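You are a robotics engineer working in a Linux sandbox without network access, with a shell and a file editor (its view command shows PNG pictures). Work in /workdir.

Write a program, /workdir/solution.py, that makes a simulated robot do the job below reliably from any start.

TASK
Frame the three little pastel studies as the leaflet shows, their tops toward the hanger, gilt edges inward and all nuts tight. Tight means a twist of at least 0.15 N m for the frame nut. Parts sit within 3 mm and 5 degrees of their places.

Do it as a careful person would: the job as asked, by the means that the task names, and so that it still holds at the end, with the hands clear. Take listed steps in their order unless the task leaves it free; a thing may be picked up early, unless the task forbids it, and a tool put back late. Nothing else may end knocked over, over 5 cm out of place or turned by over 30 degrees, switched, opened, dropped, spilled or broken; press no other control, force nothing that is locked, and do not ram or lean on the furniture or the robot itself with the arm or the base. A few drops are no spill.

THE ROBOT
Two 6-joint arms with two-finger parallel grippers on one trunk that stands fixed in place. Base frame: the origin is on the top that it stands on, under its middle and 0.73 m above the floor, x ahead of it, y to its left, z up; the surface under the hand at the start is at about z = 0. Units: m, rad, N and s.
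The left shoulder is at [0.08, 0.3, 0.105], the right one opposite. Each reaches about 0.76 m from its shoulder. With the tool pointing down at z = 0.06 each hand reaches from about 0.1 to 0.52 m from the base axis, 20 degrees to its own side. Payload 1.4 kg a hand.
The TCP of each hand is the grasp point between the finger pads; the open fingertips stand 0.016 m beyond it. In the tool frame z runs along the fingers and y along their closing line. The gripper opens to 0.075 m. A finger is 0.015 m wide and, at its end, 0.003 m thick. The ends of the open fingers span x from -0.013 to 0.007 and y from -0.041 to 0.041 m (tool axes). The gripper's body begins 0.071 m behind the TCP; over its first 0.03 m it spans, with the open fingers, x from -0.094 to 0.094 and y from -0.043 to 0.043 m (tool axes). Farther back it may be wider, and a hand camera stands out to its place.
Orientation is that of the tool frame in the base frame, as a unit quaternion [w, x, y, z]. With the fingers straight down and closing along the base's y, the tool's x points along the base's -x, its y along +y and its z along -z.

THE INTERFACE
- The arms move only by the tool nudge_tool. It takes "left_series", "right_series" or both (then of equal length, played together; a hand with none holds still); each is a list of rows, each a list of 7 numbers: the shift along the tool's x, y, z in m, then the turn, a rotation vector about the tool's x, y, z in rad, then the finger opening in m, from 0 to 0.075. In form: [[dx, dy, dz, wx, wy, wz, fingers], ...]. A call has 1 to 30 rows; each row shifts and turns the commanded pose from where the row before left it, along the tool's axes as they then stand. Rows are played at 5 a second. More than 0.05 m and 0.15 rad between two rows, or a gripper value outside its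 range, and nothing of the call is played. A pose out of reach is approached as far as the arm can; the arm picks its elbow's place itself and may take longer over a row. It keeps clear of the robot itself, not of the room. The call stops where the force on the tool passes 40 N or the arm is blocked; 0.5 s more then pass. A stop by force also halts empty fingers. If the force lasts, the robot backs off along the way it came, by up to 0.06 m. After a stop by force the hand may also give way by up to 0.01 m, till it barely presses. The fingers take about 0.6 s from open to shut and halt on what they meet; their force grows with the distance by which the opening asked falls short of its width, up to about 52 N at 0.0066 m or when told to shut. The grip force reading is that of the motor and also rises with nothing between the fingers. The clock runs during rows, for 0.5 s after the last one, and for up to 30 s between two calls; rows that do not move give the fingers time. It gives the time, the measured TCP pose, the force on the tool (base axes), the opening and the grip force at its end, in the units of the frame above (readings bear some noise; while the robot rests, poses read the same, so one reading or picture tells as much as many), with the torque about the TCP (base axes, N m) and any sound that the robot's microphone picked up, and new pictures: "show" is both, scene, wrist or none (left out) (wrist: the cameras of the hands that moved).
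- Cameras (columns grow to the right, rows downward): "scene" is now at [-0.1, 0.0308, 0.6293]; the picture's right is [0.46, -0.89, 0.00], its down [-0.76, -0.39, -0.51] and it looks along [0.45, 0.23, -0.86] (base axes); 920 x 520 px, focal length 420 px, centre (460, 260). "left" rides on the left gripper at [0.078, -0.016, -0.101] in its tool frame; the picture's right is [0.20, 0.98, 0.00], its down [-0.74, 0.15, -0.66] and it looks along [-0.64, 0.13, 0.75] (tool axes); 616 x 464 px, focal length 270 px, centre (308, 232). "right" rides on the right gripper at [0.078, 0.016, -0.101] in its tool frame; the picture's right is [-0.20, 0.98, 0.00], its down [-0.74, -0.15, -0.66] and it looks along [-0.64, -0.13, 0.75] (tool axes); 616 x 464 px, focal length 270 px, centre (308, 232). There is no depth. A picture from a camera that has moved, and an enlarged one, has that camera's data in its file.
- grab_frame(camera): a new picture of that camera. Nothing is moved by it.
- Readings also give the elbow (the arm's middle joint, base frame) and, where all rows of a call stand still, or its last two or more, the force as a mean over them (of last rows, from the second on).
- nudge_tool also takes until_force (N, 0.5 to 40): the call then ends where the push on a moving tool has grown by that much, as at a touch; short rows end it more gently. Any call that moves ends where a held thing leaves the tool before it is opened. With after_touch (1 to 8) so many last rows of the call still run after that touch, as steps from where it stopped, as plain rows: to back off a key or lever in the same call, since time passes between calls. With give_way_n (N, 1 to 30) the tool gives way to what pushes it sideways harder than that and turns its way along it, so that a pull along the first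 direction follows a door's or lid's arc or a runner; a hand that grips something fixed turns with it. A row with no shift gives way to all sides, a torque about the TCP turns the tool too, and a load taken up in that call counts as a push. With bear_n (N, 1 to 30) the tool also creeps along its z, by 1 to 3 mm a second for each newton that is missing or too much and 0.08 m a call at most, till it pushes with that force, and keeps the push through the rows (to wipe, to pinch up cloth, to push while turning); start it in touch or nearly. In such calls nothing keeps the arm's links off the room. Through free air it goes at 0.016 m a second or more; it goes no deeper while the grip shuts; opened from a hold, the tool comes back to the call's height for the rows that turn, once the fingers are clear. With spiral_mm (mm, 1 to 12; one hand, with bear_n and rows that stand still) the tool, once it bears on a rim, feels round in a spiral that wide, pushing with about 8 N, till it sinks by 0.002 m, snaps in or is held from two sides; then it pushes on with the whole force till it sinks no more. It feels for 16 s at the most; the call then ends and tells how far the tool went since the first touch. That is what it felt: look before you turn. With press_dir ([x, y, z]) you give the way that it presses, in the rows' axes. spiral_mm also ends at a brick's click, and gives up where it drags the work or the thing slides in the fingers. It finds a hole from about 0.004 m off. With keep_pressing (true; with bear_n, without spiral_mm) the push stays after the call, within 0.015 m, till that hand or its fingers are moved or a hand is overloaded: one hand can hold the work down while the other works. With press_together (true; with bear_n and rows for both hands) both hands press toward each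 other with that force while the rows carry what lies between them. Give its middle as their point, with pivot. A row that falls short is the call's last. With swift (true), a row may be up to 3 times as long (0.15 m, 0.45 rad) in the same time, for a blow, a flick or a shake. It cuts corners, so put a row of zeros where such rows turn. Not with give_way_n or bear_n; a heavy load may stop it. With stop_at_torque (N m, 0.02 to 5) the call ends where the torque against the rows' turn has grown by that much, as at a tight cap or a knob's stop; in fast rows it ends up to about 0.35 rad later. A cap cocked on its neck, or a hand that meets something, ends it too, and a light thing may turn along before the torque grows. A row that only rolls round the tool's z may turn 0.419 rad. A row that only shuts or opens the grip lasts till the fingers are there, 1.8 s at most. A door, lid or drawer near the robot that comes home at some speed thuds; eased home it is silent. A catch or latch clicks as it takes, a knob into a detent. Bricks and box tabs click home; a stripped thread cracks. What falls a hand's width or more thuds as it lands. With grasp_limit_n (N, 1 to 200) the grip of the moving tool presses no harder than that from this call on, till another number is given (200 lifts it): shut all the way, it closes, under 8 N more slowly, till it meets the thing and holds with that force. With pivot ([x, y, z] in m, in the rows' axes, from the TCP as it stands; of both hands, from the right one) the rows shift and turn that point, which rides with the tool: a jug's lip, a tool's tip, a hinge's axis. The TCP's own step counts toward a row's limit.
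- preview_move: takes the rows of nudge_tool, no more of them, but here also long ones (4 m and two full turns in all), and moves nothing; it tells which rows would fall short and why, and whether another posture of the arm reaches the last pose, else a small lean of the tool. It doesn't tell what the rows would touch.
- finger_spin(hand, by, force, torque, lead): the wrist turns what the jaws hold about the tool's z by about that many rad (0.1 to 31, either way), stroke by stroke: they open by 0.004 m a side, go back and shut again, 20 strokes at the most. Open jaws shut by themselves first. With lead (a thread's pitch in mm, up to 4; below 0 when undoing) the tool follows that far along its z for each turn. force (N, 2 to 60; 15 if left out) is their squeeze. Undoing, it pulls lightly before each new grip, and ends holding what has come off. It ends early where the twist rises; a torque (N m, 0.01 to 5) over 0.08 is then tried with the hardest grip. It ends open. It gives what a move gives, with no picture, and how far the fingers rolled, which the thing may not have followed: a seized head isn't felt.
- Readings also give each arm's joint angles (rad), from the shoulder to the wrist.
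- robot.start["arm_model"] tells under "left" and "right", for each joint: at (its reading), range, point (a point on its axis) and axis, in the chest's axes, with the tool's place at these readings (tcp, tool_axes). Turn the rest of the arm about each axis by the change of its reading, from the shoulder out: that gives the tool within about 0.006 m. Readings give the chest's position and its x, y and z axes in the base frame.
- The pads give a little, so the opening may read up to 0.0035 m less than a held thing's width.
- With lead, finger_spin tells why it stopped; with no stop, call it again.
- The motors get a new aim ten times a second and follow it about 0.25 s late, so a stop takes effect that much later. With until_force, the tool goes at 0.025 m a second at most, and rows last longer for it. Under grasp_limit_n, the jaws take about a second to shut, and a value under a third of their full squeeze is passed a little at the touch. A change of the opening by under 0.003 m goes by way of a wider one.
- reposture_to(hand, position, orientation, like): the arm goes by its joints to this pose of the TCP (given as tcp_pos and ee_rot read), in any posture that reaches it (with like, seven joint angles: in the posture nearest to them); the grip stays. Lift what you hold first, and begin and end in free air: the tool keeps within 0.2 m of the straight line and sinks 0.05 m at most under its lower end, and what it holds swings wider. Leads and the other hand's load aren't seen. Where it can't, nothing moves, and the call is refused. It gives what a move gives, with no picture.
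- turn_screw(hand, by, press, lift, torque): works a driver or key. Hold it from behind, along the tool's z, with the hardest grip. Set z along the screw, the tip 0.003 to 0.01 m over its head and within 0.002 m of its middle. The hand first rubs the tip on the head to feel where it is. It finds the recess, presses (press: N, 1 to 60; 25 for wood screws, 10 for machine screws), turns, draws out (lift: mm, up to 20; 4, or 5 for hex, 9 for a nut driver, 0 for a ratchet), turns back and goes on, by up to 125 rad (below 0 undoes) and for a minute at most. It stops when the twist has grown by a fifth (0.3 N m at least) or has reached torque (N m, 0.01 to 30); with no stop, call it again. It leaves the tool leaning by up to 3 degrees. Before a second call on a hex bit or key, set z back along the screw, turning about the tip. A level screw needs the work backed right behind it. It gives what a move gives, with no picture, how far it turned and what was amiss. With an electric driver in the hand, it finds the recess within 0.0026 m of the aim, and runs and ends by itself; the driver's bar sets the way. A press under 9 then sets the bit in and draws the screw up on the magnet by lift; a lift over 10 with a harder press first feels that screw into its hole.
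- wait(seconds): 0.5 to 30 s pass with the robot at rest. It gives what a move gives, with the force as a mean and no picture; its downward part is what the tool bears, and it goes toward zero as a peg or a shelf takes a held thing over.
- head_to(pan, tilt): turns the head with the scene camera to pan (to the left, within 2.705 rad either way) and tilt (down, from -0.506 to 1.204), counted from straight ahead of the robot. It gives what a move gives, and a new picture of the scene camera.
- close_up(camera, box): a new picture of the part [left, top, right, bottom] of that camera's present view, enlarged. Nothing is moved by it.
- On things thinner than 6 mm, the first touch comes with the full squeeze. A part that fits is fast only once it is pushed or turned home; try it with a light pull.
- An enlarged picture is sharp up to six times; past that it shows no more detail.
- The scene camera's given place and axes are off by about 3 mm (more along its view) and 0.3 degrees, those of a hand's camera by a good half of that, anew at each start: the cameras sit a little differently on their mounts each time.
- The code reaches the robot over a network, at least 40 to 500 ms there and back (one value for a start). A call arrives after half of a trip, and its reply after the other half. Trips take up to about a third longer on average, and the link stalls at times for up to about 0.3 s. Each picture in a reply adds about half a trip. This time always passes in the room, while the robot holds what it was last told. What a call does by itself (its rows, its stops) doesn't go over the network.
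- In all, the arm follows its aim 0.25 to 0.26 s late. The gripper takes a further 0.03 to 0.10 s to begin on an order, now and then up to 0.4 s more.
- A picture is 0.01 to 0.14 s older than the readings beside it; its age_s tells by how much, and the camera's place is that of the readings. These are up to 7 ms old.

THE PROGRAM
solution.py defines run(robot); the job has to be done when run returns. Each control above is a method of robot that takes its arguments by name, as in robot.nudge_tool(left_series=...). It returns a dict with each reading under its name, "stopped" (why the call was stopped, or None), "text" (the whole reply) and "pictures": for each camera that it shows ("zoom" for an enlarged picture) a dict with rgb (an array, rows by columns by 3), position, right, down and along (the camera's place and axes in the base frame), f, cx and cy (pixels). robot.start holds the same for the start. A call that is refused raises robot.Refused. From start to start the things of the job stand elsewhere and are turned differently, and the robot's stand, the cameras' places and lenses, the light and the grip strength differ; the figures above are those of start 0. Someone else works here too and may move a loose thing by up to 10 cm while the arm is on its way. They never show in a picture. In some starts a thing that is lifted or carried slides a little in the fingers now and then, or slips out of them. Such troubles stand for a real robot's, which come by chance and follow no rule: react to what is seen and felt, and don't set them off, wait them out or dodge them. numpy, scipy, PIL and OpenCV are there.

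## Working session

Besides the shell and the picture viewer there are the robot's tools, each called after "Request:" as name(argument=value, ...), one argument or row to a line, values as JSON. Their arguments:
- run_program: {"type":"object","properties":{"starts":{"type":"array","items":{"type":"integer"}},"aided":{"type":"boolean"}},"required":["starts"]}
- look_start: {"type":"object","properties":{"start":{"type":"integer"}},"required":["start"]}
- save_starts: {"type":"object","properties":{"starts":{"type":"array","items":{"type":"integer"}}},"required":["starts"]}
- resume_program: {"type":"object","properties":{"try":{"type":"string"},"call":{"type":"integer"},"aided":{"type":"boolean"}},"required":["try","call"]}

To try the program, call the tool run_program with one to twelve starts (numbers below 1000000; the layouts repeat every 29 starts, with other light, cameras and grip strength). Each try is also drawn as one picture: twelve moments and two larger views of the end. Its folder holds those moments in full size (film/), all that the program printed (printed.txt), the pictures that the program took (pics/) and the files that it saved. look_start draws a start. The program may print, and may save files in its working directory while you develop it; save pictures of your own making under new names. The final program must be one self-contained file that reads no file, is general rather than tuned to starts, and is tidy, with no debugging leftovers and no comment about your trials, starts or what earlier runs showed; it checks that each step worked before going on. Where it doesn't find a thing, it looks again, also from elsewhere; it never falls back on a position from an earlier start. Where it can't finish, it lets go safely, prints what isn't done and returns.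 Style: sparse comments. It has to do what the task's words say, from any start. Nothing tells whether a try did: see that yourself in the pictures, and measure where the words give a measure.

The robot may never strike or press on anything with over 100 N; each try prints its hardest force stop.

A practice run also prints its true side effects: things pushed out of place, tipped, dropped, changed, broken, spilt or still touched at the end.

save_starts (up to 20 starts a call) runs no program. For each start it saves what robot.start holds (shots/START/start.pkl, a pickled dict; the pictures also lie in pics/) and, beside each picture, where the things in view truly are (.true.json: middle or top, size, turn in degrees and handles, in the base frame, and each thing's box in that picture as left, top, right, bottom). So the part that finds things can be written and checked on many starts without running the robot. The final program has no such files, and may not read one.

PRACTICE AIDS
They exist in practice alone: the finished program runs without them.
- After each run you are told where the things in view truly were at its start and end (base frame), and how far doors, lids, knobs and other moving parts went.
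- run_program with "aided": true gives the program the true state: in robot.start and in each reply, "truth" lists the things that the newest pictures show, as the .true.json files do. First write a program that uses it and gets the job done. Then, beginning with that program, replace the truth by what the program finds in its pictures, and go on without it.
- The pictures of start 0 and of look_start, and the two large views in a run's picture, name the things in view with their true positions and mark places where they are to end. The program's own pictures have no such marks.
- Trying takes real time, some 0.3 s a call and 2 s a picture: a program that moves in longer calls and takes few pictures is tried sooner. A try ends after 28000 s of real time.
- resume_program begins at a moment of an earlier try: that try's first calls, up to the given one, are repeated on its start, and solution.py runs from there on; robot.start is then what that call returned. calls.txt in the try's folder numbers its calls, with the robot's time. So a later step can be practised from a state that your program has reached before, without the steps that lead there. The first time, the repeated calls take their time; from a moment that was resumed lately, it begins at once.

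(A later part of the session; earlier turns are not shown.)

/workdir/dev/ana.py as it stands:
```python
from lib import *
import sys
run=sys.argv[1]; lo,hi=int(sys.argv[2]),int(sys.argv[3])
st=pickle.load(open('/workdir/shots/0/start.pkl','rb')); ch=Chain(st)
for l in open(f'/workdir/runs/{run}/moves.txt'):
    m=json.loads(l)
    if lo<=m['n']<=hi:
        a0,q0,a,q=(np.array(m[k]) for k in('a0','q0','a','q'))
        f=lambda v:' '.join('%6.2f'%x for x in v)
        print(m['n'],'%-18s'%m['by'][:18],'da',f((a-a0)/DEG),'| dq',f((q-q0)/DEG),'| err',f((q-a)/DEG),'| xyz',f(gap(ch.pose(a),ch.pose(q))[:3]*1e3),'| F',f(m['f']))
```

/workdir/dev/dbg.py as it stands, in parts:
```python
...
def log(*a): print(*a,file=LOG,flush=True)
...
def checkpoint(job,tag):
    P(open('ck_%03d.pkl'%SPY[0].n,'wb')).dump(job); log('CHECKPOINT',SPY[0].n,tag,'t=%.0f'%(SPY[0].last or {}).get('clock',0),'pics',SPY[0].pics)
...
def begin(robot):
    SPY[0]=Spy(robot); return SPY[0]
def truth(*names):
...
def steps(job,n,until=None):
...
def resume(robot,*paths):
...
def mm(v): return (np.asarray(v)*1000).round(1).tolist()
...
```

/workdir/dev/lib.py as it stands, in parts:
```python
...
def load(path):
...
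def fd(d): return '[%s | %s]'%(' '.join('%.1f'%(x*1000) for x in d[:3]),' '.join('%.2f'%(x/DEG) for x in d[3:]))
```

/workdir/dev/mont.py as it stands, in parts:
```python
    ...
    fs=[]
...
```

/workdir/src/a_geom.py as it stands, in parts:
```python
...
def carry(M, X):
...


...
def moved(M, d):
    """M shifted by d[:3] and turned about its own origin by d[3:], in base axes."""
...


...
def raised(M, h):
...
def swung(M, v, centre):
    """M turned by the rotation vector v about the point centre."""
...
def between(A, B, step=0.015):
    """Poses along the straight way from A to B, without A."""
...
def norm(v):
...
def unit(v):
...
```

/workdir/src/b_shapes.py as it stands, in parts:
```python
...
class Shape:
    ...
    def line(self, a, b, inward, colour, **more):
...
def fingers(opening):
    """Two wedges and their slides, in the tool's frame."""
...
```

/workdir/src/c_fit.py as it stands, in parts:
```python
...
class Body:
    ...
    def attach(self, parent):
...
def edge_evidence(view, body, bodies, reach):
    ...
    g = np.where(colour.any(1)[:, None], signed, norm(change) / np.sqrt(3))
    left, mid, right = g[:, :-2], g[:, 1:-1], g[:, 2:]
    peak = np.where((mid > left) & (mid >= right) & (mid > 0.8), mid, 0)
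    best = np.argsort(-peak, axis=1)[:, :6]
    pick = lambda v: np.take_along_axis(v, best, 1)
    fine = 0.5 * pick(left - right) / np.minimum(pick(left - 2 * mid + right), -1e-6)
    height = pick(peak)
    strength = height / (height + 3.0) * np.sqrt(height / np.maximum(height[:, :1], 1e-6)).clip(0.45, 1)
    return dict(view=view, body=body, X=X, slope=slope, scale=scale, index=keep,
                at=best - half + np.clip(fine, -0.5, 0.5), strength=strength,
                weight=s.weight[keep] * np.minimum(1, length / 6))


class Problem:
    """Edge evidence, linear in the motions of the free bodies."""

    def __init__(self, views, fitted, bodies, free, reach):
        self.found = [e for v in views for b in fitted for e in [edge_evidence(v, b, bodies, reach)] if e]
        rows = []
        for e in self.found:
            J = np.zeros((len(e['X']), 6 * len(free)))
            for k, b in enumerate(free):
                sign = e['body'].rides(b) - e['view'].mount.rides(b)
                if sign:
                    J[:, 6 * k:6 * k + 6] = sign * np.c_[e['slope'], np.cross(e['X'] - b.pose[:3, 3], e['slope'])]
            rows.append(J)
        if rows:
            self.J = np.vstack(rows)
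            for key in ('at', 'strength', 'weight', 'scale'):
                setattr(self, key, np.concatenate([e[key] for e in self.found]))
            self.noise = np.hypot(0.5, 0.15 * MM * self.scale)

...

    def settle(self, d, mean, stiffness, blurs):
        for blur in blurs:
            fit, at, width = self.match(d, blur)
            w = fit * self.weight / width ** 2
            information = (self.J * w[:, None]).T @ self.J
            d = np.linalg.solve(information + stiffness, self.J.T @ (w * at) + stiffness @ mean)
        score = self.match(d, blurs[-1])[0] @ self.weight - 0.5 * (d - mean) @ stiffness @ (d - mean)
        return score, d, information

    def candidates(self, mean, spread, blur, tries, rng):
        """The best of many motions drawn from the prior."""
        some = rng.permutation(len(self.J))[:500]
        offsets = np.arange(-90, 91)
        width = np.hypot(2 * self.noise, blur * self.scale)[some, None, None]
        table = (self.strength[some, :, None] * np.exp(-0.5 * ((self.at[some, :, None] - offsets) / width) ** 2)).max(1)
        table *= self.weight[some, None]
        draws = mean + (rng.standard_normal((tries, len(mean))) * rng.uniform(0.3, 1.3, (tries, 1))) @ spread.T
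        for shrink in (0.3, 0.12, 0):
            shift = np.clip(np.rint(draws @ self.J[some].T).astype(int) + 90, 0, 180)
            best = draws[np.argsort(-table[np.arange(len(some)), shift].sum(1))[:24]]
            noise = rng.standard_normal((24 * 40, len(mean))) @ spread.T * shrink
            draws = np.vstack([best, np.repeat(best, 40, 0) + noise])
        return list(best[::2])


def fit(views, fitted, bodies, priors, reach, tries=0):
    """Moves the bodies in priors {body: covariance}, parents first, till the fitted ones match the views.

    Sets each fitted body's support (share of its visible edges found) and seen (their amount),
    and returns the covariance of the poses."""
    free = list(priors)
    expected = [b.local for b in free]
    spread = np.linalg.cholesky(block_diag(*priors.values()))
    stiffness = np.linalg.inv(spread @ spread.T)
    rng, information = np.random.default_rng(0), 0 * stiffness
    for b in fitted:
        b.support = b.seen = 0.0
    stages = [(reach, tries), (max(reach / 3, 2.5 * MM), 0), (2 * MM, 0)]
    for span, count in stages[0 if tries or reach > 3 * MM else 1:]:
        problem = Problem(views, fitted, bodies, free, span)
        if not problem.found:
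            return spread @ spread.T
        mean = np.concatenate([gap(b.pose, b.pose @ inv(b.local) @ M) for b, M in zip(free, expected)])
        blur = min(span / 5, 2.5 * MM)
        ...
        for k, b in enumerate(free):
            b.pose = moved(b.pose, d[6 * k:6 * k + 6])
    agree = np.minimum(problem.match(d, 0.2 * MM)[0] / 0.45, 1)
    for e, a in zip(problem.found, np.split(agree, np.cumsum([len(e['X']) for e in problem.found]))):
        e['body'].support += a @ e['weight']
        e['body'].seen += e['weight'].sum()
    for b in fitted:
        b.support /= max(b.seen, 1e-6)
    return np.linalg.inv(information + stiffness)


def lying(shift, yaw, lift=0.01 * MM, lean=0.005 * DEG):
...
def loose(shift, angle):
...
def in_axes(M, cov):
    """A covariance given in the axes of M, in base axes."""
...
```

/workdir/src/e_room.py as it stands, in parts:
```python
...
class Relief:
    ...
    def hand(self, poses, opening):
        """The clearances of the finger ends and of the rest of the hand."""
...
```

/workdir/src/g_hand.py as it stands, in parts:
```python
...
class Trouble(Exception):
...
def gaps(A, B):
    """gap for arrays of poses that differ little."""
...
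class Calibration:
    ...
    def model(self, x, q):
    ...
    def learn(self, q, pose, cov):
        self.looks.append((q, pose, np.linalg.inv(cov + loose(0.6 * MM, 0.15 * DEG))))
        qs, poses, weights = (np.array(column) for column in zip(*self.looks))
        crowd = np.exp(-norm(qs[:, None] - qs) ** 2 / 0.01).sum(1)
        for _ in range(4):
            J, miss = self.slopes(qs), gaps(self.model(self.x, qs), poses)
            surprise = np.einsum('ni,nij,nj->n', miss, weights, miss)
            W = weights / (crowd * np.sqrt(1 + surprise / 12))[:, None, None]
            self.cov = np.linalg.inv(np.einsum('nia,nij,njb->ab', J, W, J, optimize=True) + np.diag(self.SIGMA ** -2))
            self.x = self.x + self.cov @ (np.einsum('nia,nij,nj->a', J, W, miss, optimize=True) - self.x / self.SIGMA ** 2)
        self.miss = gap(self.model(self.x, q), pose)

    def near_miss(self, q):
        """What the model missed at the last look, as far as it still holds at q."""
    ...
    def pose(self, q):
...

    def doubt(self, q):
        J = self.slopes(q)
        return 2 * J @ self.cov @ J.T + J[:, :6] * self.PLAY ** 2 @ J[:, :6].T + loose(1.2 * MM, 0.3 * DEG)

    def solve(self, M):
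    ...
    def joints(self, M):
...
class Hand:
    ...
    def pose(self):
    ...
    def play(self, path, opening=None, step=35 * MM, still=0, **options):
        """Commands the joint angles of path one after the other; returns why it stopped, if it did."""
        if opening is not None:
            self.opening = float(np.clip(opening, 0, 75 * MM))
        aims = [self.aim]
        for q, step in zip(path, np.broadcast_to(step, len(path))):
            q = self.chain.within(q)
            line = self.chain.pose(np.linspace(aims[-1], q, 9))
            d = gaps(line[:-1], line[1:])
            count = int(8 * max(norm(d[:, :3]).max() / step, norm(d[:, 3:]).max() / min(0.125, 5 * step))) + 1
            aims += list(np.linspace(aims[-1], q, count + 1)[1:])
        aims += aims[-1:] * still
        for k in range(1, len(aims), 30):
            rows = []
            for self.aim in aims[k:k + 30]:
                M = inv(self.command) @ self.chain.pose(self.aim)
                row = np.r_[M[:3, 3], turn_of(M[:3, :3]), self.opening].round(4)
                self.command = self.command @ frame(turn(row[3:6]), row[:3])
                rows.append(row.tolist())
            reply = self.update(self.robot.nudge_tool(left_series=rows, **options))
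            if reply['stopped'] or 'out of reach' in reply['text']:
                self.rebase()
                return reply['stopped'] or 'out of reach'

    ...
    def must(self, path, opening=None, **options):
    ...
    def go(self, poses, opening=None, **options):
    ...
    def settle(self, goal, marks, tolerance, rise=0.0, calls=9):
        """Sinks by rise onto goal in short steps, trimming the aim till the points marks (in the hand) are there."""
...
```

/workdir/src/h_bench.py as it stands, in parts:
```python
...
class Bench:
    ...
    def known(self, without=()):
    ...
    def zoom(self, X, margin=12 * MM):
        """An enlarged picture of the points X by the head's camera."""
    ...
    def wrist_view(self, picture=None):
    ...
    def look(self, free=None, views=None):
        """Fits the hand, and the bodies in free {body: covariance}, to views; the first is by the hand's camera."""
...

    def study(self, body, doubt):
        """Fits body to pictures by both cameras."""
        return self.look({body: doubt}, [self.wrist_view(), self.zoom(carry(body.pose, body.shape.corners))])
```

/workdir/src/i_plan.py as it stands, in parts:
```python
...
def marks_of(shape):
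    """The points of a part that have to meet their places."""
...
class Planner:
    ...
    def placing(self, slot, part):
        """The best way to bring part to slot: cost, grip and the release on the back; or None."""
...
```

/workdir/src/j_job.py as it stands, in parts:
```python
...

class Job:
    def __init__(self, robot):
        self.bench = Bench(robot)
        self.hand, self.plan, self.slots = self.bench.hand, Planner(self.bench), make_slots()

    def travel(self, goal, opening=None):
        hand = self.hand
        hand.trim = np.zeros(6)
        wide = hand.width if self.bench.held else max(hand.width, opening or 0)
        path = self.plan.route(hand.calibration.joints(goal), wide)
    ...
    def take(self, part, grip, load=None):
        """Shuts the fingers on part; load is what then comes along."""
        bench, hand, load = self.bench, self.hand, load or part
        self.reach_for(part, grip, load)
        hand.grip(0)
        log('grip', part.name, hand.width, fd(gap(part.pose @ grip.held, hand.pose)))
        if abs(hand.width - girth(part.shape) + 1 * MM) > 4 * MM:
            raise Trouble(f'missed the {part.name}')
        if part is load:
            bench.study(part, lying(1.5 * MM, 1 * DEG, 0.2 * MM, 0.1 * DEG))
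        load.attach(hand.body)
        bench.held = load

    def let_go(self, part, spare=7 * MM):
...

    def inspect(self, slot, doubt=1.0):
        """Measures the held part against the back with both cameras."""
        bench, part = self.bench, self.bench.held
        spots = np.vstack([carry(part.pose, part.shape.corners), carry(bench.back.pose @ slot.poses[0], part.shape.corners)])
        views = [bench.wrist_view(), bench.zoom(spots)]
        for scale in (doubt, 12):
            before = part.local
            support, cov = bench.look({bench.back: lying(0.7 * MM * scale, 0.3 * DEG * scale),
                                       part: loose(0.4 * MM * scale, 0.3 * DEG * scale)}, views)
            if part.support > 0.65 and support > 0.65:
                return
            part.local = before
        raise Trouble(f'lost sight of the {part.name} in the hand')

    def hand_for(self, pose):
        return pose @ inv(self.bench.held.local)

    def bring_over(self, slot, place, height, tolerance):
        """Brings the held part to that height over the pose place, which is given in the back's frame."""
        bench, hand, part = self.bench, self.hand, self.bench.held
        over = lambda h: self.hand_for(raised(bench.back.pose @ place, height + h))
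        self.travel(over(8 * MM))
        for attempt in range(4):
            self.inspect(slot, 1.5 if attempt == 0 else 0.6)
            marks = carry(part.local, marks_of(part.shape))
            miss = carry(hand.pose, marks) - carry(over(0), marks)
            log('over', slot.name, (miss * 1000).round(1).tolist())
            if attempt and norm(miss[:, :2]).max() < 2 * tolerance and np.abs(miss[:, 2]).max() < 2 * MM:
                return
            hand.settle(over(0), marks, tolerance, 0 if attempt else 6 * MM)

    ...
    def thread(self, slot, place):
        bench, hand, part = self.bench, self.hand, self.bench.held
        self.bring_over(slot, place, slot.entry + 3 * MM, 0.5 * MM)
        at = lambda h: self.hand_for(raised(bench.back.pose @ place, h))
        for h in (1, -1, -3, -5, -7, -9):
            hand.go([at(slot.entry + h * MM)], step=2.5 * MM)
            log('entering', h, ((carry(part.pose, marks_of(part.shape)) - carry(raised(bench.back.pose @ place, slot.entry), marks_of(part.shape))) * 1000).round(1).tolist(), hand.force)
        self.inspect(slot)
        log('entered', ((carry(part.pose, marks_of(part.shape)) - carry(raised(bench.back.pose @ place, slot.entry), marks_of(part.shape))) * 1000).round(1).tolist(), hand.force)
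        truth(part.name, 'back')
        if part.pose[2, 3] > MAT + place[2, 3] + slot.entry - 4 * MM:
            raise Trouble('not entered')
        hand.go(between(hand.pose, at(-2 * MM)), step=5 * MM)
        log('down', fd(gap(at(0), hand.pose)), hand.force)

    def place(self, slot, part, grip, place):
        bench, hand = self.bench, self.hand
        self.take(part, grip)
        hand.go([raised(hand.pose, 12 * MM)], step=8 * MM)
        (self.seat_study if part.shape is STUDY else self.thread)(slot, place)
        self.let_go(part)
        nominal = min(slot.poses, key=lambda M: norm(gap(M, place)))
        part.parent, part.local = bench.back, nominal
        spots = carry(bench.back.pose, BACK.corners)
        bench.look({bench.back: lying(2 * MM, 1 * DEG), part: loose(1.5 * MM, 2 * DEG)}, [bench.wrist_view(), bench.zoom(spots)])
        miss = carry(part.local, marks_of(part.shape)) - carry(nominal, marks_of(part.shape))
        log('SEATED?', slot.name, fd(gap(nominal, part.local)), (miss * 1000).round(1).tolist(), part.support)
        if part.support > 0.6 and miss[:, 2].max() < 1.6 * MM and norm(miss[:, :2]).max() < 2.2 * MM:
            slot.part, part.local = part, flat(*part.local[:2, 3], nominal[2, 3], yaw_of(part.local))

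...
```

```bash
cd /workdir && python3 - <<'E'
p='src/c_fit.py'; s=open(p).read()
s=s.replace("""    return dict(view=view, body=body, X=X, slope=slope, scale=scale, index=keep,
""","""    swell = sense * np.where(colour.sum(1) < -0.5, -1, 1) * np.hypot(0.3, 0.08 * MM * scale)
    return dict(view=view, body=body, X=X, slope=slope, scale=scale, swell=swell,
""")
s=s.replace('''    """Edge evidence, linear in the motions of the free bodies."""''','''    """Edge evidence, linear in the motions of the free bodies and in how much each outline looks swollen."""''')
s=s.replace("""        for e in self.found:
            J = np.zeros((len(e['X']), 6 * len(free)))
""","""        for n, e in enumerate(self.found):
            J = np.zeros((len(e['X']), 6 * len(free) + len(self.found)))
            J[:, 6 * len(free) + n] = e['swell']
""")
s=s.replace("""    def settle(self, d, mean, stiffness, blurs):
        for blur in blurs:""","""    def settle(self, d, mean, stiffness, blurs):
        swells = len(self.found)
        d, mean, stiffness = np.pad(d, (0, swells)), np.pad(mean, (0, swells)), block_diag(stiffness, np.eye(swells))
        for blur in blurs:""")
s=s.replace("""            information = (self.J * w[:, None]).T @ self.J
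            d = np.linalg.solve(information + stiffness, self.J.T""","""            information = (self.J * w[:, None]).T @ self.J + stiffness
            d = np.linalg.solve(information, self.J.T""")
s=s.replace("draws @ self.J[some].T","draws @ self.J[some, :len(mean)].T")
s=s.replace("    rng, information = np.random.default_rng(0), 0 * stiffness\n","    rng = np.random.default_rng(0)\n")
s=s.replace("    return np.linalg.inv(information + stiffness)\n","    return np.linalg.inv(information)[:len(spread), :len(spread)]\n")
open(p,'w').write(s)
p='src/g_hand.py'; s=open(p).read()
s=s.replace("""    def doubt(self, q):""","""    def offsets(self, q):
        \"\"\"By how much the true joint angles differ from those read.\"\"\"
        return self.chain.joints(self.model(self.x, q))[0] - q

    def doubt(self, q):""")
s=s.replace("""            line = self.chain.pose(np.linspace(aims[-1], q, 9))
            d = gaps(line[:-1], line[1:])
            count = int(8 * max(norm(d[:, :3]).max() / step, norm(d[:, 3:]).max() / min(0.125, 5 * step))) + 1
""","""            line = np.linspace(aims[-1], q, 9)
            d = gaps(self.chain.pose(line[:-1]), self.chain.pose(line[1:]))
            count = int(8 * max(norm(d[:, :3]).max() / step, norm(d[:, 3:]).max() / min(0.125, 5 * step))) + 1
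            # The joints' offsets follow a change of posture only slowly.
            count = max(count, min(int(np.abs(np.diff(self.calibration.offsets(line), axis=0)).max() * 8 / DEG), 25))
""")
s=s.replace("""        self.miss = gap(self.model(self.x, q), pose)
""","""        self.miss = gap(self.model(self.x, q), pose)
        self.miss *= min(1, 6 * MM / norm(self.miss[:3]))
""")
open(p,'w').write(s)
p='src/j_job.py'; s=open(p).read()
a=s.index("    def inspect(self"); b=s.index("    def hand_for(self")
s=s[:a]+'''    def inspect(self, slot):
        """Measures the held part against the back with both cameras."""
        bench, part, back = self.bench, self.bench.held, self.bench.back
        spots = np.vstack([carry(part.pose, part.shape.corners), carry(back.pose @ slot.poses[0], part.shape.corners)])
        views = [bench.wrist_view(), bench.zoom(spots)]
        part.local = self.hold
        support, _ = bench.look({back: lying(2 * MM, 0.7 * DEG), part: loose(0.4 * MM, 0.25 * DEG)}, views)
        if support < 0.7 or part.support < 0.7:
            raise Trouble(f'lost sight of the {part.name} in the hand')

'''+s[b:]
s=s.replace("""        load.attach(hand.body)
        bench.held = load
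""","""        load.attach(hand.body)
        bench.held, self.hold = load, load.local
""")
s=s.replace("self.inspect(slot, 1.5 if attempt == 0 else 0.6)","self.inspect(slot)")
open(p,'w').write(s)
E
cat > solution.py <<'E'
import sys; sys.path.insert(0,'/workdir/dev')
from dbg import *
def run(robot):
    robot=begin(robot); job=resume(robot,('013_start6',120),('013_start14',153),('013_start0',124)); b=job.bench; h=b.hand; cal=h.calibration
    slot=job.slots[4]; part=min((p for p in b.parts if p.shape is LONG_SPACER),key=lambda p:p.pose[0,3])
    c,grip,place=job.plan.placing(slot,part)
    job.take(part,grip); h.go([raised(h.pose,12*MM)],step=8*MM)
    at=lambda hh,d=np.zeros(6): job.hand_for(moved(raised(b.back.pose@place,slot.entry+hh*MM),d))
    def off(): return ' '.join('(%.1f %.1f %.1f)'%tuple(v) for v in mm(carry(part.pose,part.shape.holes)-carry(raised(b.back.pose@place,slot.entry),part.shape.holes)))
    job.travel(at(12)); job.inspect(slot); log('hover',off()); checkpoint(job,'hover')
    for trial in range(12):
        kind=['plain','j2','fast'][trial%3]
        marks=carry(part.local,part.shape.holes)
        def start():
            if kind!='j2': return at(3)
            return cal.pose(cal.joints(at(0))-np.eye(6)[1]*0.45*DEG)
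        h.settle(start(),marks,0.6*MM,4*MM,5); job.inspect(slot); a=off()
        marks=carry(part.local,part.shape.holes)
        if norm((carry(h.pose,marks)-carry(start(),marks))[:,:2]).max()>0.6*MM: h.settle(start(),marks,0.6*MM,0,4)
        log(trial,kind,'aligned',a,'settled',off(),fd(gap(job.hold,part.local)))
        if kind=='plain': h.go([at(-7)],step=2*MM)
        elif kind=='fast': h.go([at(-7)],step=6*MM)
        else: h.must([h.aim+np.eye(6)[1]*1.7*DEG],step=2.5*MM)
        r=off(); job.inspect(slot); log('      ->  read',r,'seen',off(),'%.2f'%part.support,[t['centre'][2] for t in robot.truth if t['name']=='long spacer' and t['centre'][2]>0.03])
        h.go([at(8)],step=4*MM); h.trim*=0
E
```

```text
(no output)
```

Request:
resume_program(
  try="013_start6",
  call=120,
  aided=true,
)

```text
start 6: the program ran to its end; ended at 282 s after 174 calls; force stops 0; side effects: pf long spacer1 is still touched; picture: runs/020_start6/film.png
truly, at the start (base frame, m): frame back middle [0.519, 0.138, 0.039], turned 178.0 degrees; little hill study middle [0.412, 0.295, 0.017], turned 178.0 degrees; little birch study middle [0.568, 0.289, 0.017], turned 178.0 degrees; little pear study middle [0.49, 0.292, 0.017], turned 178.0 degrees; long spacer middle [0.755, 0.298, 0.018], turned 178.0 degrees; short spacer middle [0.224, 0.08, 0.018], turned -92.0 degrees; long moulding middle [0.339, 0.141, 0.016], turned -92.0 degrees; short moulding middle [0.231, 0.25, 0.016], turned -92.0 degrees; long spacer middle [0.753, 0.25, 0.018], turned 178.0 degrees; short spacer middle [0.169, 0.082, 0.018], turned -92.0 degrees; long moulding middle [0.283, 0.143, 0.016], turned -92.0 degrees; short moulding middle [0.176, 0.252, 0.016], turned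 -92.0 degrees; glazing sheet middle [0.765, 0.025, 0.036], turned -92.0 degrees; frame nut middle [0.766, 0.2, 0.016], turned 178.0 degrees; frame nut middle [0.706, 0.202, 0.016], turned 178.0 degrees; frame nut middle [0.345, 0.316, 0.016], turned 178.0 degrees
truly, at the end (base frame, m): frame back middle [0.519, 0.138, 0.039], turned 178.0 degrees; little hill study middle [0.593, 0.146, 0.026], turned 178.0 degrees; little birch study middle [0.519, 0.149, 0.026], turned 178.0 degrees; little pear study middle [0.446, 0.153, 0.026], turned 178.0 degrees; long spacer middle [0.755, 0.298, 0.018], turned 178.0 degrees; short spacer middle [0.224, 0.08, 0.018], turned -92.0 degrees; long moulding middle [0.339, 0.141, 0.016], turned -92.0 degrees; short moulding middle [0.231, 0.25, 0.016], turned -92.0 degrees; long spacer middle [0.521, 0.218, 0.088], turned 178.0 degrees; short spacer middle [0.169, 0.082, 0.018], turned -92.0 degrees; long moulding middle [0.283, 0.143, 0.016], turned -92.0 degrees; short moulding middle [0.176, 0.252, 0.016], turned -92.0 degrees; glazing sheet middle [0.765, 0.025, 0.036], turned -92.0 degrees; frame nut middle [0.766, 0.2, 0.016], turned 178.0 degrees; frame nut middle [0.706, 0.202, 0.016], turned 178.0 degrees; frame nut middle [0.345, 0.316, 0.016], turned 178.0 degrees
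```

```bash
cd /workdir && grep -v '^ fit\|^      [a-z]' runs/020_start6/log.txt | cut -c1-200; tail -5 runs/020_start6/printed.txt
```

```text
resumed ('013_start6', 120)
around long spacer [-0.5 -1.1 -3.6 | 0.00 0.36 -0.20]
grip long spacer 0.019 [-1.1 0.1 -2.2 | 0.08 0.46 0.00]
hover (0.8 1.2 4.2) (0.9 0.8 8.8)
CHECKPOINT 137 hover t=0 pics 6
0 plain aligned (0.8 0.2 8.3) (0.8 0.0 5.8) settled (0.3 -0.3 3.5) (0.3 -0.1 2.1) [0.1 -0.1 -0.1 | 0.03 -0.04 0.03]
      ->  read (0.3 -0.6 -5.5) (0.3 0.0 -4.7) seen (-0.2 -0.6 -6.1) (-0.1 -0.2 -4.8) 0.88 [0.074]
1 j2 aligned (0.2 -1.6 3.1) (0.2 -1.1 0.6) settled (-0.3 0.6 4.9) (-0.4 -0.1 3.3) [0.1 -0.1 -0.1 | 0.03 -0.04 0.05]
      ->  read (0.2 0.7 -8.3) (0.2 0.3 -5.8) seen (-0.1 0.3 -7.7) (-0.1 -0.1 -5.3) 0.89 [0.073]
2 fast aligned (0.9 0.0 6.1) (1.0 0.7 5.1) settled (0.2 0.6 3.4) (0.1 0.1 3.8) [0.1 -0.1 -0.1 | 0.02 -0.04 0.03]
      ->  read (0.3 0.1 -12.3) (0.3 0.1 -11.2) seen (-0.1 0.4 -13.2) (-0.1 0.0 -11.9) 0.89 [0.066]
3 plain aligned (0.3 0.9 1.1) (0.3 0.3 2.3) settled (0.4 0.1 3.8) (0.4 0.0 3.6) [0.1 -0.1 -0.1 | 0.03 -0.03 0.04]
      ->  read (-0.6 0.2 0.3) (-0.6 0.1 -0.9) seen (-1.1 0.6 -0.5) (-1.1 0.5 -0.7) 0.89 [0.078]
4 j2 aligned (0.4 -0.5 4.1) (0.4 -0.4 2.2) settled (0.4 -0.5 4.1) (0.4 -0.4 2.2) [-0.0 -0.1 -0.1 | 0.03 0.04 0.05]
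      ->  read (0.7 -1.3 -4.3) (0.8 -0.8 -2.5) seen (0.5 -0.7 -3.0) (0.5 -0.4 -1.5) 0.89 [0.077]
5 fast aligned (-0.6 -1.1 2.1) (-0.6 -0.6 2.2) settled (0.2 0.7 3.3) (0.2 0.4 2.9) [-0.0 -0.1 -0.1 | 0.03 0.06 0.06]
      ->  read (0.1 -1.9 -7.5) (0.1 -1.0 -8.2) seen (-0.2 -0.9 -8.5) (-0.1 -0.3 -8.6) 0.88 [0.07]
6 plain aligned (0.4 -0.9 5.1) (0.5 -0.4 4.4) settled (-0.1 0.1 1.9) (-0.1 0.2 2.2) [-0.1 -0.1 -0.1 | 0.03 0.07 0.06]
      ->  read (0.4 -0.6 -7.1) (0.4 -0.0 -6.5) seen (0.2 -0.9 -7.6) (0.2 -0.2 -6.9) 0.90 [0.072]
7 j2 aligned (0.7 0.1 6.9) (0.7 -0.7 3.3) settled (0.1 0.0 5.8) (0.1 -0.1 3.0) [-0.0 -0.1 -0.1 | 0.02 0.06 0.05]
      ->  read (0.6 1.1 -7.5) (0.6 0.6 -5.1) seen (0.1 -0.1 -8.1) (0.1 0.4 -5.2) 0.89 [0.072]
8 fast aligned (1.2 0.3 2.2) (1.2 0.1 1.2) settled (-0.5 0.3 3.7) (-0.5 0.3 3.3) [-0.0 -0.1 -0.1 | 0.03 0.06 0.07]
      ->  read (0.2 -0.7 -4.6) (0.2 -0.5 -5.2) seen (0.3 0.3 -3.9) (0.3 0.0 -4.3) 0.89 [0.075]
9 plain aligned (-0.2 -0.4 1.6) (-0.2 -0.1 1.2) settled (-0.2 -0.4 1.6) (-0.2 -0.1 1.2) [-0.0 -0.1 -0.1 | 0.03 0.04 0.05]
      ->  read (0.3 -0.4 -4.3) (0.3 -0.1 -5.7) seen (-0.0 -0.4 -4.8) (-0.0 -0.2 -6.4) 0.88 [0.073]
10 j2 aligned (-0.0 -0.9 3.7) (-0.0 -0.8 3.0) settled (0.6 -0.5 7.1) (0.6 0.1 3.8) [-0.0 -0.1 -0.1 | 0.03 0.06 0.07]
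      ->  read (0.5 0.9 -4.7) (0.5 1.0 -3.4) seen (0.3 -0.2 -3.8) (0.3 0.6 -2.8) 0.88 [0.076]
11 fast aligned (-0.8 -0.3 1.7) (-0.8 0.7 2.0) settled (-0.7 0.5 2.1) (-0.7 -0.0 2.5) [-0.0 -0.1 -0.1 | 0.03 0.04 0.06]
      ->  read (2.0 -0.8 -1.4) (2.0 -0.4 -4.0) seen (1.5 0.9 -1.0) (1.5 -0.4 -3.6) 0.87 [0.077]
```

```bash
cd /workdir && python3 - <<'E'
p='src/j_job.py'; s=open(p).read()
a=s.index("    def inspect(self"); b=s.index("    def place(self")
s=s[:a]+'''    def inspect(self, slot):
        """Measures the held part against the back with both cameras; the part may have slid in the fingers."""
        bench, part, back = self.bench, self.bench.held, self.bench.back
        spots = np.vstack([carry(part.pose, part.shape.corners), carry(back.pose @ slot.poses[0], part.shape.corners)])
        views = [bench.wrist_view(), bench.zoom(spots)]
        part.local = self.hold
        support, _ = bench.look({back: lying(2 * MM, 0.7 * DEG), part: loose(0.4 * MM, 0.25 * DEG)}, views)
        if support < 0.65:
            raise Trouble('lost sight of the frame')
        if part.support < 0.85:
            kept, agreed, part.local = part.local, part.support, self.hold
            bench.refit(part, in_axes(self.hand.pose, SLIDE), views, 20 * MM)
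            log('slip?', fd(gap(self.hold, part.local)), agreed, part.support)
            if part.support > agreed + 0.05:
                self.hold = part.local
            else:
                part.local, part.support = kept, agreed
        if part.support < 0.6:
            raise Trouble(f'lost sight of the {part.name} in the hand')

    def hand_for(self, place, height=0.0):
        """The hand's pose that has the held part that high over the pose place on the back."""
        return raised(self.bench.back.pose @ place, height) @ inv(self.bench.held.local)

    def offsets(self, place, height=0.0):
        """How far the held part's marks are from there."""
        part = self.bench.held
        marks = marks_of(part.shape)
        return carry(part.pose, marks) - carry(raised(self.bench.back.pose @ place, height), marks)

    def line_up(self, slot, place, height, tolerance):
        """From a little higher, brings the held part to that height over place."""
        hand, part = self.hand, self.bench.held
        for attempt in range(3):
            hand.settle(self.hand_for(place, height), carry(part.local, marks_of(part.shape)), tolerance,
                        0 if attempt else 4 * MM, 5)
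            before = self.offsets(place, height)
            if attempt and norm(surprise[:, :2]).max() < 1.5 * MM and norm(before[:, :2]).max() < 1.5 * tolerance:
                return
            self.inspect(slot)
            miss = self.offsets(place, height)
            surprise = miss - before
            log('lined up', mm(miss))
            if norm(miss[:, :2]).max() < tolerance and np.abs(miss[:, 2]).max() < 2 * MM:
                return

    def seat_study(self, slot, place):
        bench, hand, part = self.bench, self.hand, self.bench.held
        inward = np.sign(place[:3, 2] * [1, 1, 0])
        start = moved(place, -2 * MM * inward)
        self.line_up(slot, start, slot.entry + 3 * MM, 0.8 * MM)
        hand.go([self.hand_for(start, -1.5 * MM)], step=2 * MM)
        log('down', fd(gap(bench.back.pose @ place, part.pose)), hand.force)
        for push in (2.0, 3.5, 5.0):
            hand.go([self.hand_for(moved(place, push * MM * inward), -1.5 * MM)], step=1.5 * MM)
            reached = (inv(bench.back.pose) @ part.pose)[:3, 3] - place[:3, 3]
            log('slid', fd(gap(bench.back.pose @ place, part.pose)), hand.force)
            if (reached * inward)[:2].min() > 0.3 * MM:
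                break

    def engage(self, slot, place, entry):
        """Lowers the held part till its holes have taken the guides, whose tips it meets at the height entry."""
        bench, hand, part = self.bench, self.hand, self.bench.held
        for shift in SEARCH:
            aim = moved(place, shift)
            self.line_up(slot, aim, entry + 3 * MM, 0.6 * MM)
            for depth in (8 * MM, 11 * MM):
                hand.go([self.hand_for(aim, entry - depth)], step=2.5 * MM)
                log('   read', mm(self.offsets(place, entry)))
                if self.offsets(place, entry)[:, 2].max() < -5 * MM or self.offsets(place, entry)[:, 2].mean() > -1.5 * MM:
                    break
            self.inspect(slot)
            top = self.offsets(place, entry)[:, 2].max()
            log('   seen', mm(self.offsets(place, entry)))
            truth(part.name)
            if top < -3 * MM:
                return
            # It rests on a tip, which tells its depth along the head camera's line of sight.
            sight = unit(part.pose[:3, 3] - bench.head.pose[:3, 3])
            part.pose = moved(part.pose, sight / -sight[2] * np.clip(top + 0.5 * MM, -3 * MM, 3 * MM) * 0.7)
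            self.hold = part.local
            hand.go([self.hand_for(aim, entry + 8 * MM)], step=4 * MM)
            hand.trim = np.zeros(6)
        raise Trouble(f'the {part.name} does not go on')

    def thread(self, slot, place):
        hand = self.hand
        self.engage(slot, place, slot.entry)
        hand.trim = np.zeros(6)
        hand.go(between(hand.pose, self.hand_for(place, -3 * MM)), step=5 * MM)
        log('down', mm(self.offsets(place)), hand.force)

'''+s[b:]
s=s.replace("""        (self.seat_study if part""","""        self.travel(self.hand_for(place, slot.entry + 12 * MM))
        self.inspect(slot)
        (self.seat_study if part""")
s=s.replace("""class Job:
""","""SLIDE = np.diag([5 * MM, 0.4 * MM, 4 * MM, 0.3 * DEG, 4 * DEG, 0.3 * DEG]) ** 2
SEARCH = np.array([[x, y, 0] for x, y in ((0, 0), (0, 0), (0, 0), (1, 0), (-1, 0), (0, 1), (0, -1), (0, 0))]) * MM


class Job:
""")
open(p,'w').write(s)
p='src/h_bench.py'; s=open(p).read()
s=s.replace("""    def study(self""","""    def refit(self, body, doubt, views, reach):
        fit(views, [body], self.known(), {body: doubt}, reach, int(reach / MM) ** 2 * 10)

    def study(self""")
open(p,'w').write(s)
E
cat > solution.py <<'E'
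import sys; sys.path.insert(0,'/workdir/dev')
from dbg import *
def run(robot):
    robot=begin(robot); job=resume(robot,('013_start6',120),('013_start14',153),('013_start0',124))
    steps(job,10,2)
E
cat > dev/lg.sh <<'E'
#!/bin/bash
grep -v '^ fit\|^      [a-z]' /workdir/runs/$1*/log.txt | cut -c1-${2:-220}
E
chmod +x dev/lg.sh
```

```text
(no output)
```

Request:
resume_program(
  try="013_start6",
  call=120,
  aided=true,
)

```text
start 6: the program ran to its end; ended at 254 s after 97 calls; force stops 0; side effects: none; picture: runs/021_start6/film.png
truly, at the start (base frame, m): frame back middle [0.519, 0.138, 0.039], turned 178.0 degrees; little hill study middle [0.412, 0.295, 0.017], turned 178.0 degrees; little birch study middle [0.568, 0.289, 0.017], turned 178.0 degrees; little pear study middle [0.49, 0.292, 0.017], turned 178.0 degrees; long spacer middle [0.755, 0.298, 0.018], turned 178.0 degrees; short spacer middle [0.224, 0.08, 0.018], turned -92.0 degrees; long moulding middle [0.339, 0.141, 0.016], turned -92.0 degrees; short moulding middle [0.231, 0.25, 0.016], turned -92.0 degrees; long spacer middle [0.753, 0.25, 0.018], turned 178.0 degrees; short spacer middle [0.169, 0.082, 0.018], turned -92.0 degrees; long moulding middle [0.283, 0.143, 0.016], turned -92.0 degrees; short moulding middle [0.176, 0.252, 0.016], turned -92.0 degrees; glazing sheet middle [0.765, 0.025, 0.036], turned -92.0 degrees; frame nut middle [0.766, 0.2, 0.016], turned 178.0 degrees; frame nut middle [0.706, 0.202, 0.016], turned 178.0 degrees; frame nut middle [0.345, 0.316, 0.016], turned 178.0 degrees
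truly, at the end (base frame, m): frame back middle [0.519, 0.138, 0.039], turned 178.0 degrees; little hill study middle [0.593, 0.146, 0.026], turned 178.0 degrees; little birch study middle [0.519, 0.149, 0.026], turned 178.0 degrees; little pear study middle [0.446, 0.153, 0.026], turned 178.0 degrees; long spacer middle [0.517, 0.081, 0.052], turned 178.0 degrees; short spacer middle [0.224, 0.08, 0.018], turned -92.0 degrees; long moulding middle [0.339, 0.141, 0.016], turned -92.0 degrees; short moulding middle [0.231, 0.25, 0.016], turned -92.0 degrees; long spacer middle [0.521, 0.218, 0.03], turned 178.0 degrees; short spacer middle [0.169, 0.082, 0.018], turned -92.0 degrees; long moulding middle [0.283, 0.143, 0.016], turned -92.0 degrees; short moulding middle [0.176, 0.252, 0.016], turned -92.0 degrees; glazing sheet middle [0.765, 0.025, 0.036], turned -92.0 degrees; frame nut middle [0.706, 0.202, 0.016], turned 178.0 degrees; drawing board middle [0.516, 0.074, 0.005], turned 178.0 degrees; framing leaflet middle [0.449, -0.102, 0.142], turned 178.0 degrees
```

```bash
cd /workdir && ls runs | tail -2 && dev/lg.sh 021; tail -5 runs/021_start6/printed.txt
```

```text
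020_start6
021_start6
resumed ('013_start6', 120)
PLAN place long spacer 0.4024401151729354 [2.6 -0.0 21.0 | yaw 180.00 lean 165.00] [0.0 68.0 12.0 | yaw 180.00 lean 0.00]
around long spacer [0.4 -0.0 -0.3 | -0.21 -0.09 0.19]
grip long spacer 0.019 [1.3 -0.2 0.3 | 0.01 -0.10 -0.23]
lined up [[-0.0, -0.6, -0.3], [-0.1, -0.7, -0.4]]
lined up [[1.2, 0.3, 3.7], [1.1, -0.9, 2.5]]
   read [[-0.4, -0.2, -11.5], [-0.3, 0.4, -9.6]]
   seen [[-0.6, 0.4, -12.5], [-0.5, 1.1, -10.3]]
  truth [('long spacer', [0.755, 0.298, 0.018], 178.0, 0), ('long spacer', [0.521, 0.218, 0.067], 178.0, 0)]
down [[0.2, -0.9, -1.7], [0.3, -0.0, -2.2]] [ 4.8 -1.7  4.2]
SEATED? long spacer [-1.4 0.0 0.9 | -0.70 0.13 -0.02] [[-1.4, 0.0, 0.6], [-1.4, 0.1, 1.2]] 0.9557931969046277
CHECKPOINT 162 step t=0 pics 14
PLAN fetch long spacer [756.0 303.5 9.0 | yaw 177.76 lean 0.00] [605.3 308.4 9.0 | yaw 172.81 lean 0.00] [129.2 -0.0 20.9 | yaw 180.00 lean 155.00]
around long spacer [-0.3 0.2 -1.5 | 0.01 0.02 0.06]
grip long spacer 0.0194 [0.3 0.9 -3.3 | -0.04 -0.04 0.15]
sliding long spacer [755.7 303.6 9.0 | yaw 177.72 lean 0.00] left [-150.4 4.7 -0.0 | -0.00 -0.00 -4.90] [-1.  -0.4 -0.5] [-0.03  0.    0.  ] 0.0194
sliding long spacer [621.9 307.4 9.0 | yaw 173.29 lean 0.00] left [-16.7 1.0 -0.0 | -0.00 -0.00 -0.48] [7.3 0.1 0.5] [-0.02 -0.01 -0.04] 0.0194
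sliding long spacer [611.2 308.0 9.0 | yaw 173.00 lean 0.00] left [-5.9 0.4 -0.0 | -0.00 -0.00 -0.18] [-0.1 -1.7  0.3] [0.01 0.   0.06] 0.0194
CHECKPOINT 184 step t=0 pics 24
PLAN place long spacer 0.7511111111111113 [16.8 -0.0 21.0 | yaw 180.00 lean 160.00] [0.0 -68.0 12.0 | yaw 180.00 lean 0.00]
around long spacer [-0.3 -0.3 -2.2 | 0.02 0.13 0.06]
grip long spacer 0.019 [-0.5 -0.1 -1.9 | 0.12 0.07 -0.02]
lined up [[0.3, 0.2, 1.0], [0.2, -0.1, 0.4]]
   read [[0.7, 0.5, -7.2], [0.7, -0.3, -7.4]]
   seen [[0.6, -0.4, -6.8], [0.6, -0.3, -7.5]]
  truth [('long spacer', [0.516, 0.081, 0.072], 178.0, 0), ('long spacer', [0.521, 0.218, 0.03], 178.0, 0)]
down [[2.3, -0.5, 21.2], [2.4, -1.4, 13.0]] [-1.4 -0.1  5.8]
SEATED? long spacer [0.5 -0.1 -0.5 | 0.18 -1.11 0.03] [[0.5, -0.1, 1.9], [0.6, -0.2, -2.9]] 0.40388889293888763
CHECKPOINT 214 step t=0 pics 36
PLAN place long spacer 0.647330245400574 [3.4 -0.0 21.0 | yaw 180.00 lean 160.00] [0.0 -68.0 12.0 | yaw 180.00 lean 0.00]
TROUBLE the long spacer is not where it was
 65, in steps
    try: job.next_step()
         ~~~~~~~~~~~~~^^
  File "/workdir/src/j_job.py", line 219, in next_step
    return self.place(slot, part, grip, place)
           ~~~~~~~~~~^^^^^^^^^^^^^^^^^^^^^^^^^
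  File "/workdir/src/j_job.py", line 184, in place
    self.take(part, grip)
    ~~~~~~~~~^^^^^^^^^^^^
  File "/workdir/src/j_job.py", line 47, in take
    self.reach_for(part, grip, load)
    ~~~~~~~~~~~~~~^^^^^^^^^^^^^^^^^^
  File "/workdir/src/j_job.py", line 38, in reach_for
    raise Trouble(f'the {part.name} is not where it was')
lib.Trouble: the long spacer is not where it was

CHECKPOINT 217 trouble t=0 pics 38
```

```bash
cd /workdir && ls runs/021_start6/*.jpg | tail -6; python3 dev/mont.py 021_start6 2 700 f209 f214; cd dev; python3 ana.py 021_start6 205 214; python3 ana.py 021_start6 154 160
```

```text
runs/021_start6/f209_0.jpg
runs/021_start6/f209_1.jpg
runs/021_start6/f214_0.jpg
runs/021_start6/f214_1.jpg
runs/021_start6/f217_0.jpg
runs/021_start6/f217_1.jpg
207 go/engage          da   0.01  -0.21   2.94  -2.62  -0.01  -0.04 | dq  -0.02  -0.00   2.50  -2.36   0.04   0.09 | err  -0.24   0.12   0.45  -0.17  -0.59   0.01 | xyz  -0.71   0.86  -3.44 | F   3.30  -1.10   0.10
210 go/thread          da  -0.32   0.30  10.13  -9.92  -0.71  -0.02 | dq  -0.12  -1.93   8.97  -9.04  -0.11   0.11 | err  -0.04  -2.12  -0.70   0.70   0.01   0.15 | xyz   1.67  -0.68  20.70 | F  -1.40  -0.10   5.80
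211 grip/let_go        da   0.00   0.00   0.00   0.00   0.00   0.00 | dq   0.03   0.09   1.28  -0.68   0.13   0.02 | err  -0.01  -2.03   0.58   0.02   0.14   0.17 | xyz  -0.83   0.92  13.50 | F  -4.00   2.70   1.50
212 go/let_go          da   0.69  -4.92  -1.72   5.32   0.38   0.84 | dq   0.29  -2.58  -1.47   4.44  -0.14   0.35 | err  -0.40   0.31   0.82  -0.85  -0.38  -0.32 | xyz   1.14   2.25  -6.15 | F   0.80  -0.50  -1.50
154 settle/line_up     da   0.00   0.00   0.54  -0.42   0.03   0.08 | dq  -0.00   0.16   0.51  -0.20   0.04   0.10 | err  -0.05   0.13   0.00   0.29  -0.41   0.03 | xyz  -1.35  -0.55  -1.39 | F   1.50  -1.00   0.90
155 go/engage          da   0.00  -0.30   3.06  -2.92   0.00   0.02 | dq   0.00   0.04   3.14  -3.01  -0.04  -0.10 | err  -0.05   0.47   0.08   0.21  -0.45  -0.09 | xyz  -1.38  -0.57  -4.33 | F   3.30  -1.50   0.00
158 go/thread          da   0.01   0.48   9.12  -9.34  -0.44   0.10 | dq   0.09  -0.08   8.97  -9.52  -0.07   0.04 | err   0.04  -0.09  -0.08   0.03  -0.08  -0.16 | xyz   0.23  -0.46   1.10 | F   4.80  -1.70   4.20
159 grip/let_go        da   0.00   0.00   0.00   0.00   0.00   0.00 | dq  -0.07  -0.10   0.72  -0.39  -0.21  -0.01 | err  -0.03  -0.19   0.64  -0.36  -0.29  -0.17 | xyz  -1.47  -0.16  -1.60 | F   0.60  -0.20  -0.90
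160 go/let_go          da   0.12  -2.83  -2.29   5.20  -0.24  -0.01 | dq   0.08  -2.45  -2.19   4.87  -0.02  -0.04 | err  -0.08   0.18   0.75  -0.69  -0.07  -0.19 | xyz  -0.39   0.66  -4.75 | F  -0.40  -0.30  -1.10
```

View /tmp/m.png

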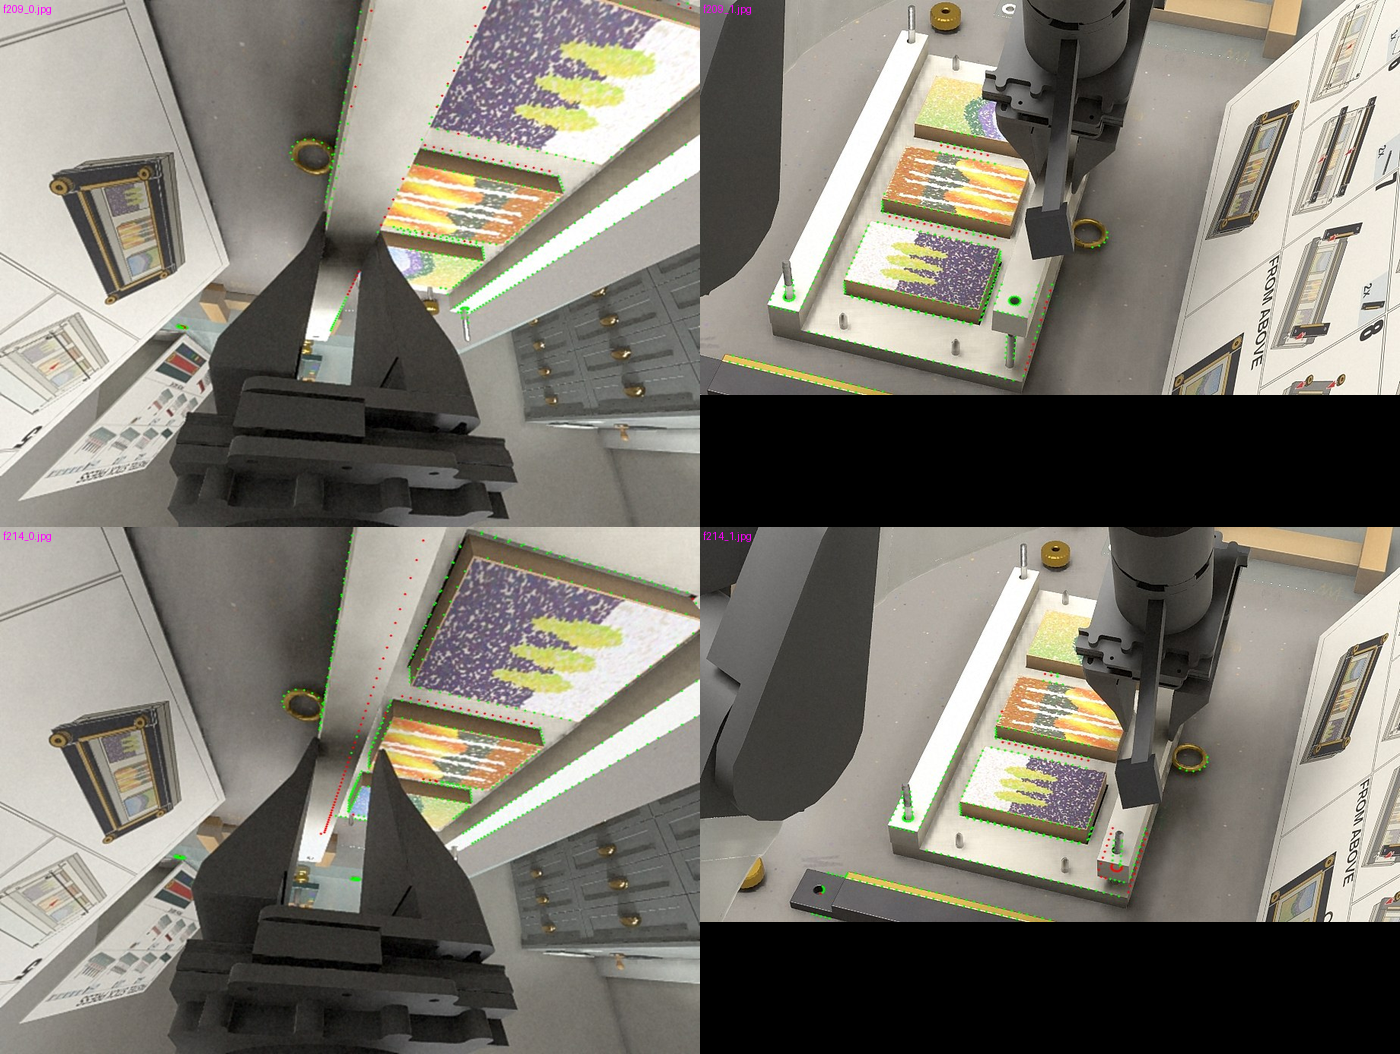

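```bash
cd /workdir && cat > solution.py <<'E'
import sys; sys.path.insert(0,'/workdir/dev')
from dbg import *
def run(robot):
    robot=begin(robot); job=resume(robot,('021_start6',184)); b=job.bench; h=b.hand; cal=h.calibration
    slot=job.slots[3]; part=max((p for p in b.parts if p.shape is LONG_SPACER),key=lambda p:p.pose[0,3])
    c,grip,place=job.plan.placing(slot,part)
    job.take(part,grip); h.go([raised(h.pose,12*MM)],step=8*MM)
    job.travel(job.hand_for(place,slot.entry+12*MM)); job.inspect(slot); job.engage(slot,place,slot.entry)
    off=lambda: ' '.join('(%.1f %.1f %.1f)'%tuple(v) for v in mm(job.offsets(place)))
    for trial in range(15):
        kind=['plain','fast','staged','dither','staged2'][trial%5]
        h.trim=np.zeros(6); top=job.offsets(place)[:,2].mean()
        if kind=='plain': h.go(between(h.pose,job.hand_for(place,-3*MM)),step=5*MM)
        if kind=='fast': h.go(between(h.pose,job.hand_for(place,-3*MM)),step=15*MM)
        if kind=='dither':
            h.go([swung(job.hand_for(place,z),np.array([np.sin(k*2.1),np.cos(k*1.57),0])*0.7*DEG*(z>0),part.pose[:3,3]*[1,1,0]+[0,0,0.03+z]) for k,z in enumerate(np.linspace(top,-3*MM,14))],step=20*MM)
        if kind.startswith('staged'):
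            for z in np.linspace(top,-1*MM,6 if kind=='staged' else 4)[1:]:
                q=cal.joints(job.hand_for(place,z)); h.must([q+h.trim],step=4*MM); h.trim=np.clip(h.trim+0.6*(q-h.q),-2*DEG,2*DEG)
                log('       z %.0f'%(z*1000),off())
        r=off(); job.inspect(slot); log(trial,kind,'read',r,'seen',off(),h.force)
        h.trim=np.zeros(6); h.go(between(h.pose,job.hand_for(place,38*MM)),step=5*MM); log('       up',off())
E
```

```text
(no output)
```

Request:
resume_program(
  try="021_start6",
  call=184,
)

```text
start 6: the program ran to its end; ended at 350 s after 107 calls; force stops 0; side effects: pf long spacer0 is still touched; picture: runs/022_start6/film.png
truly, at the start (base frame, m): frame back middle [0.519, 0.138, 0.039], turned 178.0 degrees; little hill study middle [0.412, 0.295, 0.017], turned 178.0 degrees; little birch study middle [0.568, 0.289, 0.017], turned 178.0 degrees; little pear study middle [0.49, 0.292, 0.017], turned 178.0 degrees; long spacer middle [0.755, 0.298, 0.018], turned 178.0 degrees; short spacer middle [0.224, 0.08, 0.018], turned -92.0 degrees; long moulding middle [0.339, 0.141, 0.016], turned -92.0 degrees; short moulding middle [0.231, 0.25, 0.016], turned -92.0 degrees; long spacer middle [0.753, 0.25, 0.018], turned 178.0 degrees; short spacer middle [0.169, 0.082, 0.018], turned -92.0 degrees; long moulding middle [0.283, 0.143, 0.016], turned -92.0 degrees; short moulding middle [0.176, 0.252, 0.016], turned -92.0 degrees; glazing sheet middle [0.765, 0.025, 0.036], turned -92.0 degrees; frame nut middle [0.766, 0.2, 0.016], turned 178.0 degrees; frame nut middle [0.706, 0.202, 0.016], turned 178.0 degrees; frame nut middle [0.345, 0.316, 0.016], turned 178.0 degrees
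truly, at the end (base frame, m): frame back middle [0.527, 0.135, 0.039], turned 176.0 degrees; little hill study middle [0.601, 0.142, 0.026], turned 176.0 degrees; little birch study middle [0.527, 0.146, 0.026], turned 176.0 degrees; little pear study middle [0.454, 0.152, 0.026], turned 176.0 degrees; long spacer middle [0.523, 0.079, 0.058], turned 176.0 degrees; short spacer middle [0.224, 0.08, 0.018], turned -92.0 degrees; long moulding middle [0.339, 0.141, 0.016], turned -92.0 degrees; short moulding middle [0.231, 0.25, 0.016], turned -92.0 degrees; long spacer middle [0.531, 0.215, 0.03], turned 176.0 degrees; short spacer middle [0.17, 0.082, 0.018], turned -92.0 degrees; long moulding middle [0.283, 0.143, 0.016], turned -92.0 degrees; short moulding middle [0.176, 0.252, 0.016], turned -92.0 degrees; glazing sheet middle [0.765, 0.025, 0.036], turned -92.0 degrees; frame nut middle [0.766, 0.2, 0.016], turned 178.0 degrees; frame nut middle [0.706, 0.202, 0.016], turned 178.0 degrees; frame nut middle [0.346, 0.316, 0.016], turned 178.0 degrees
```

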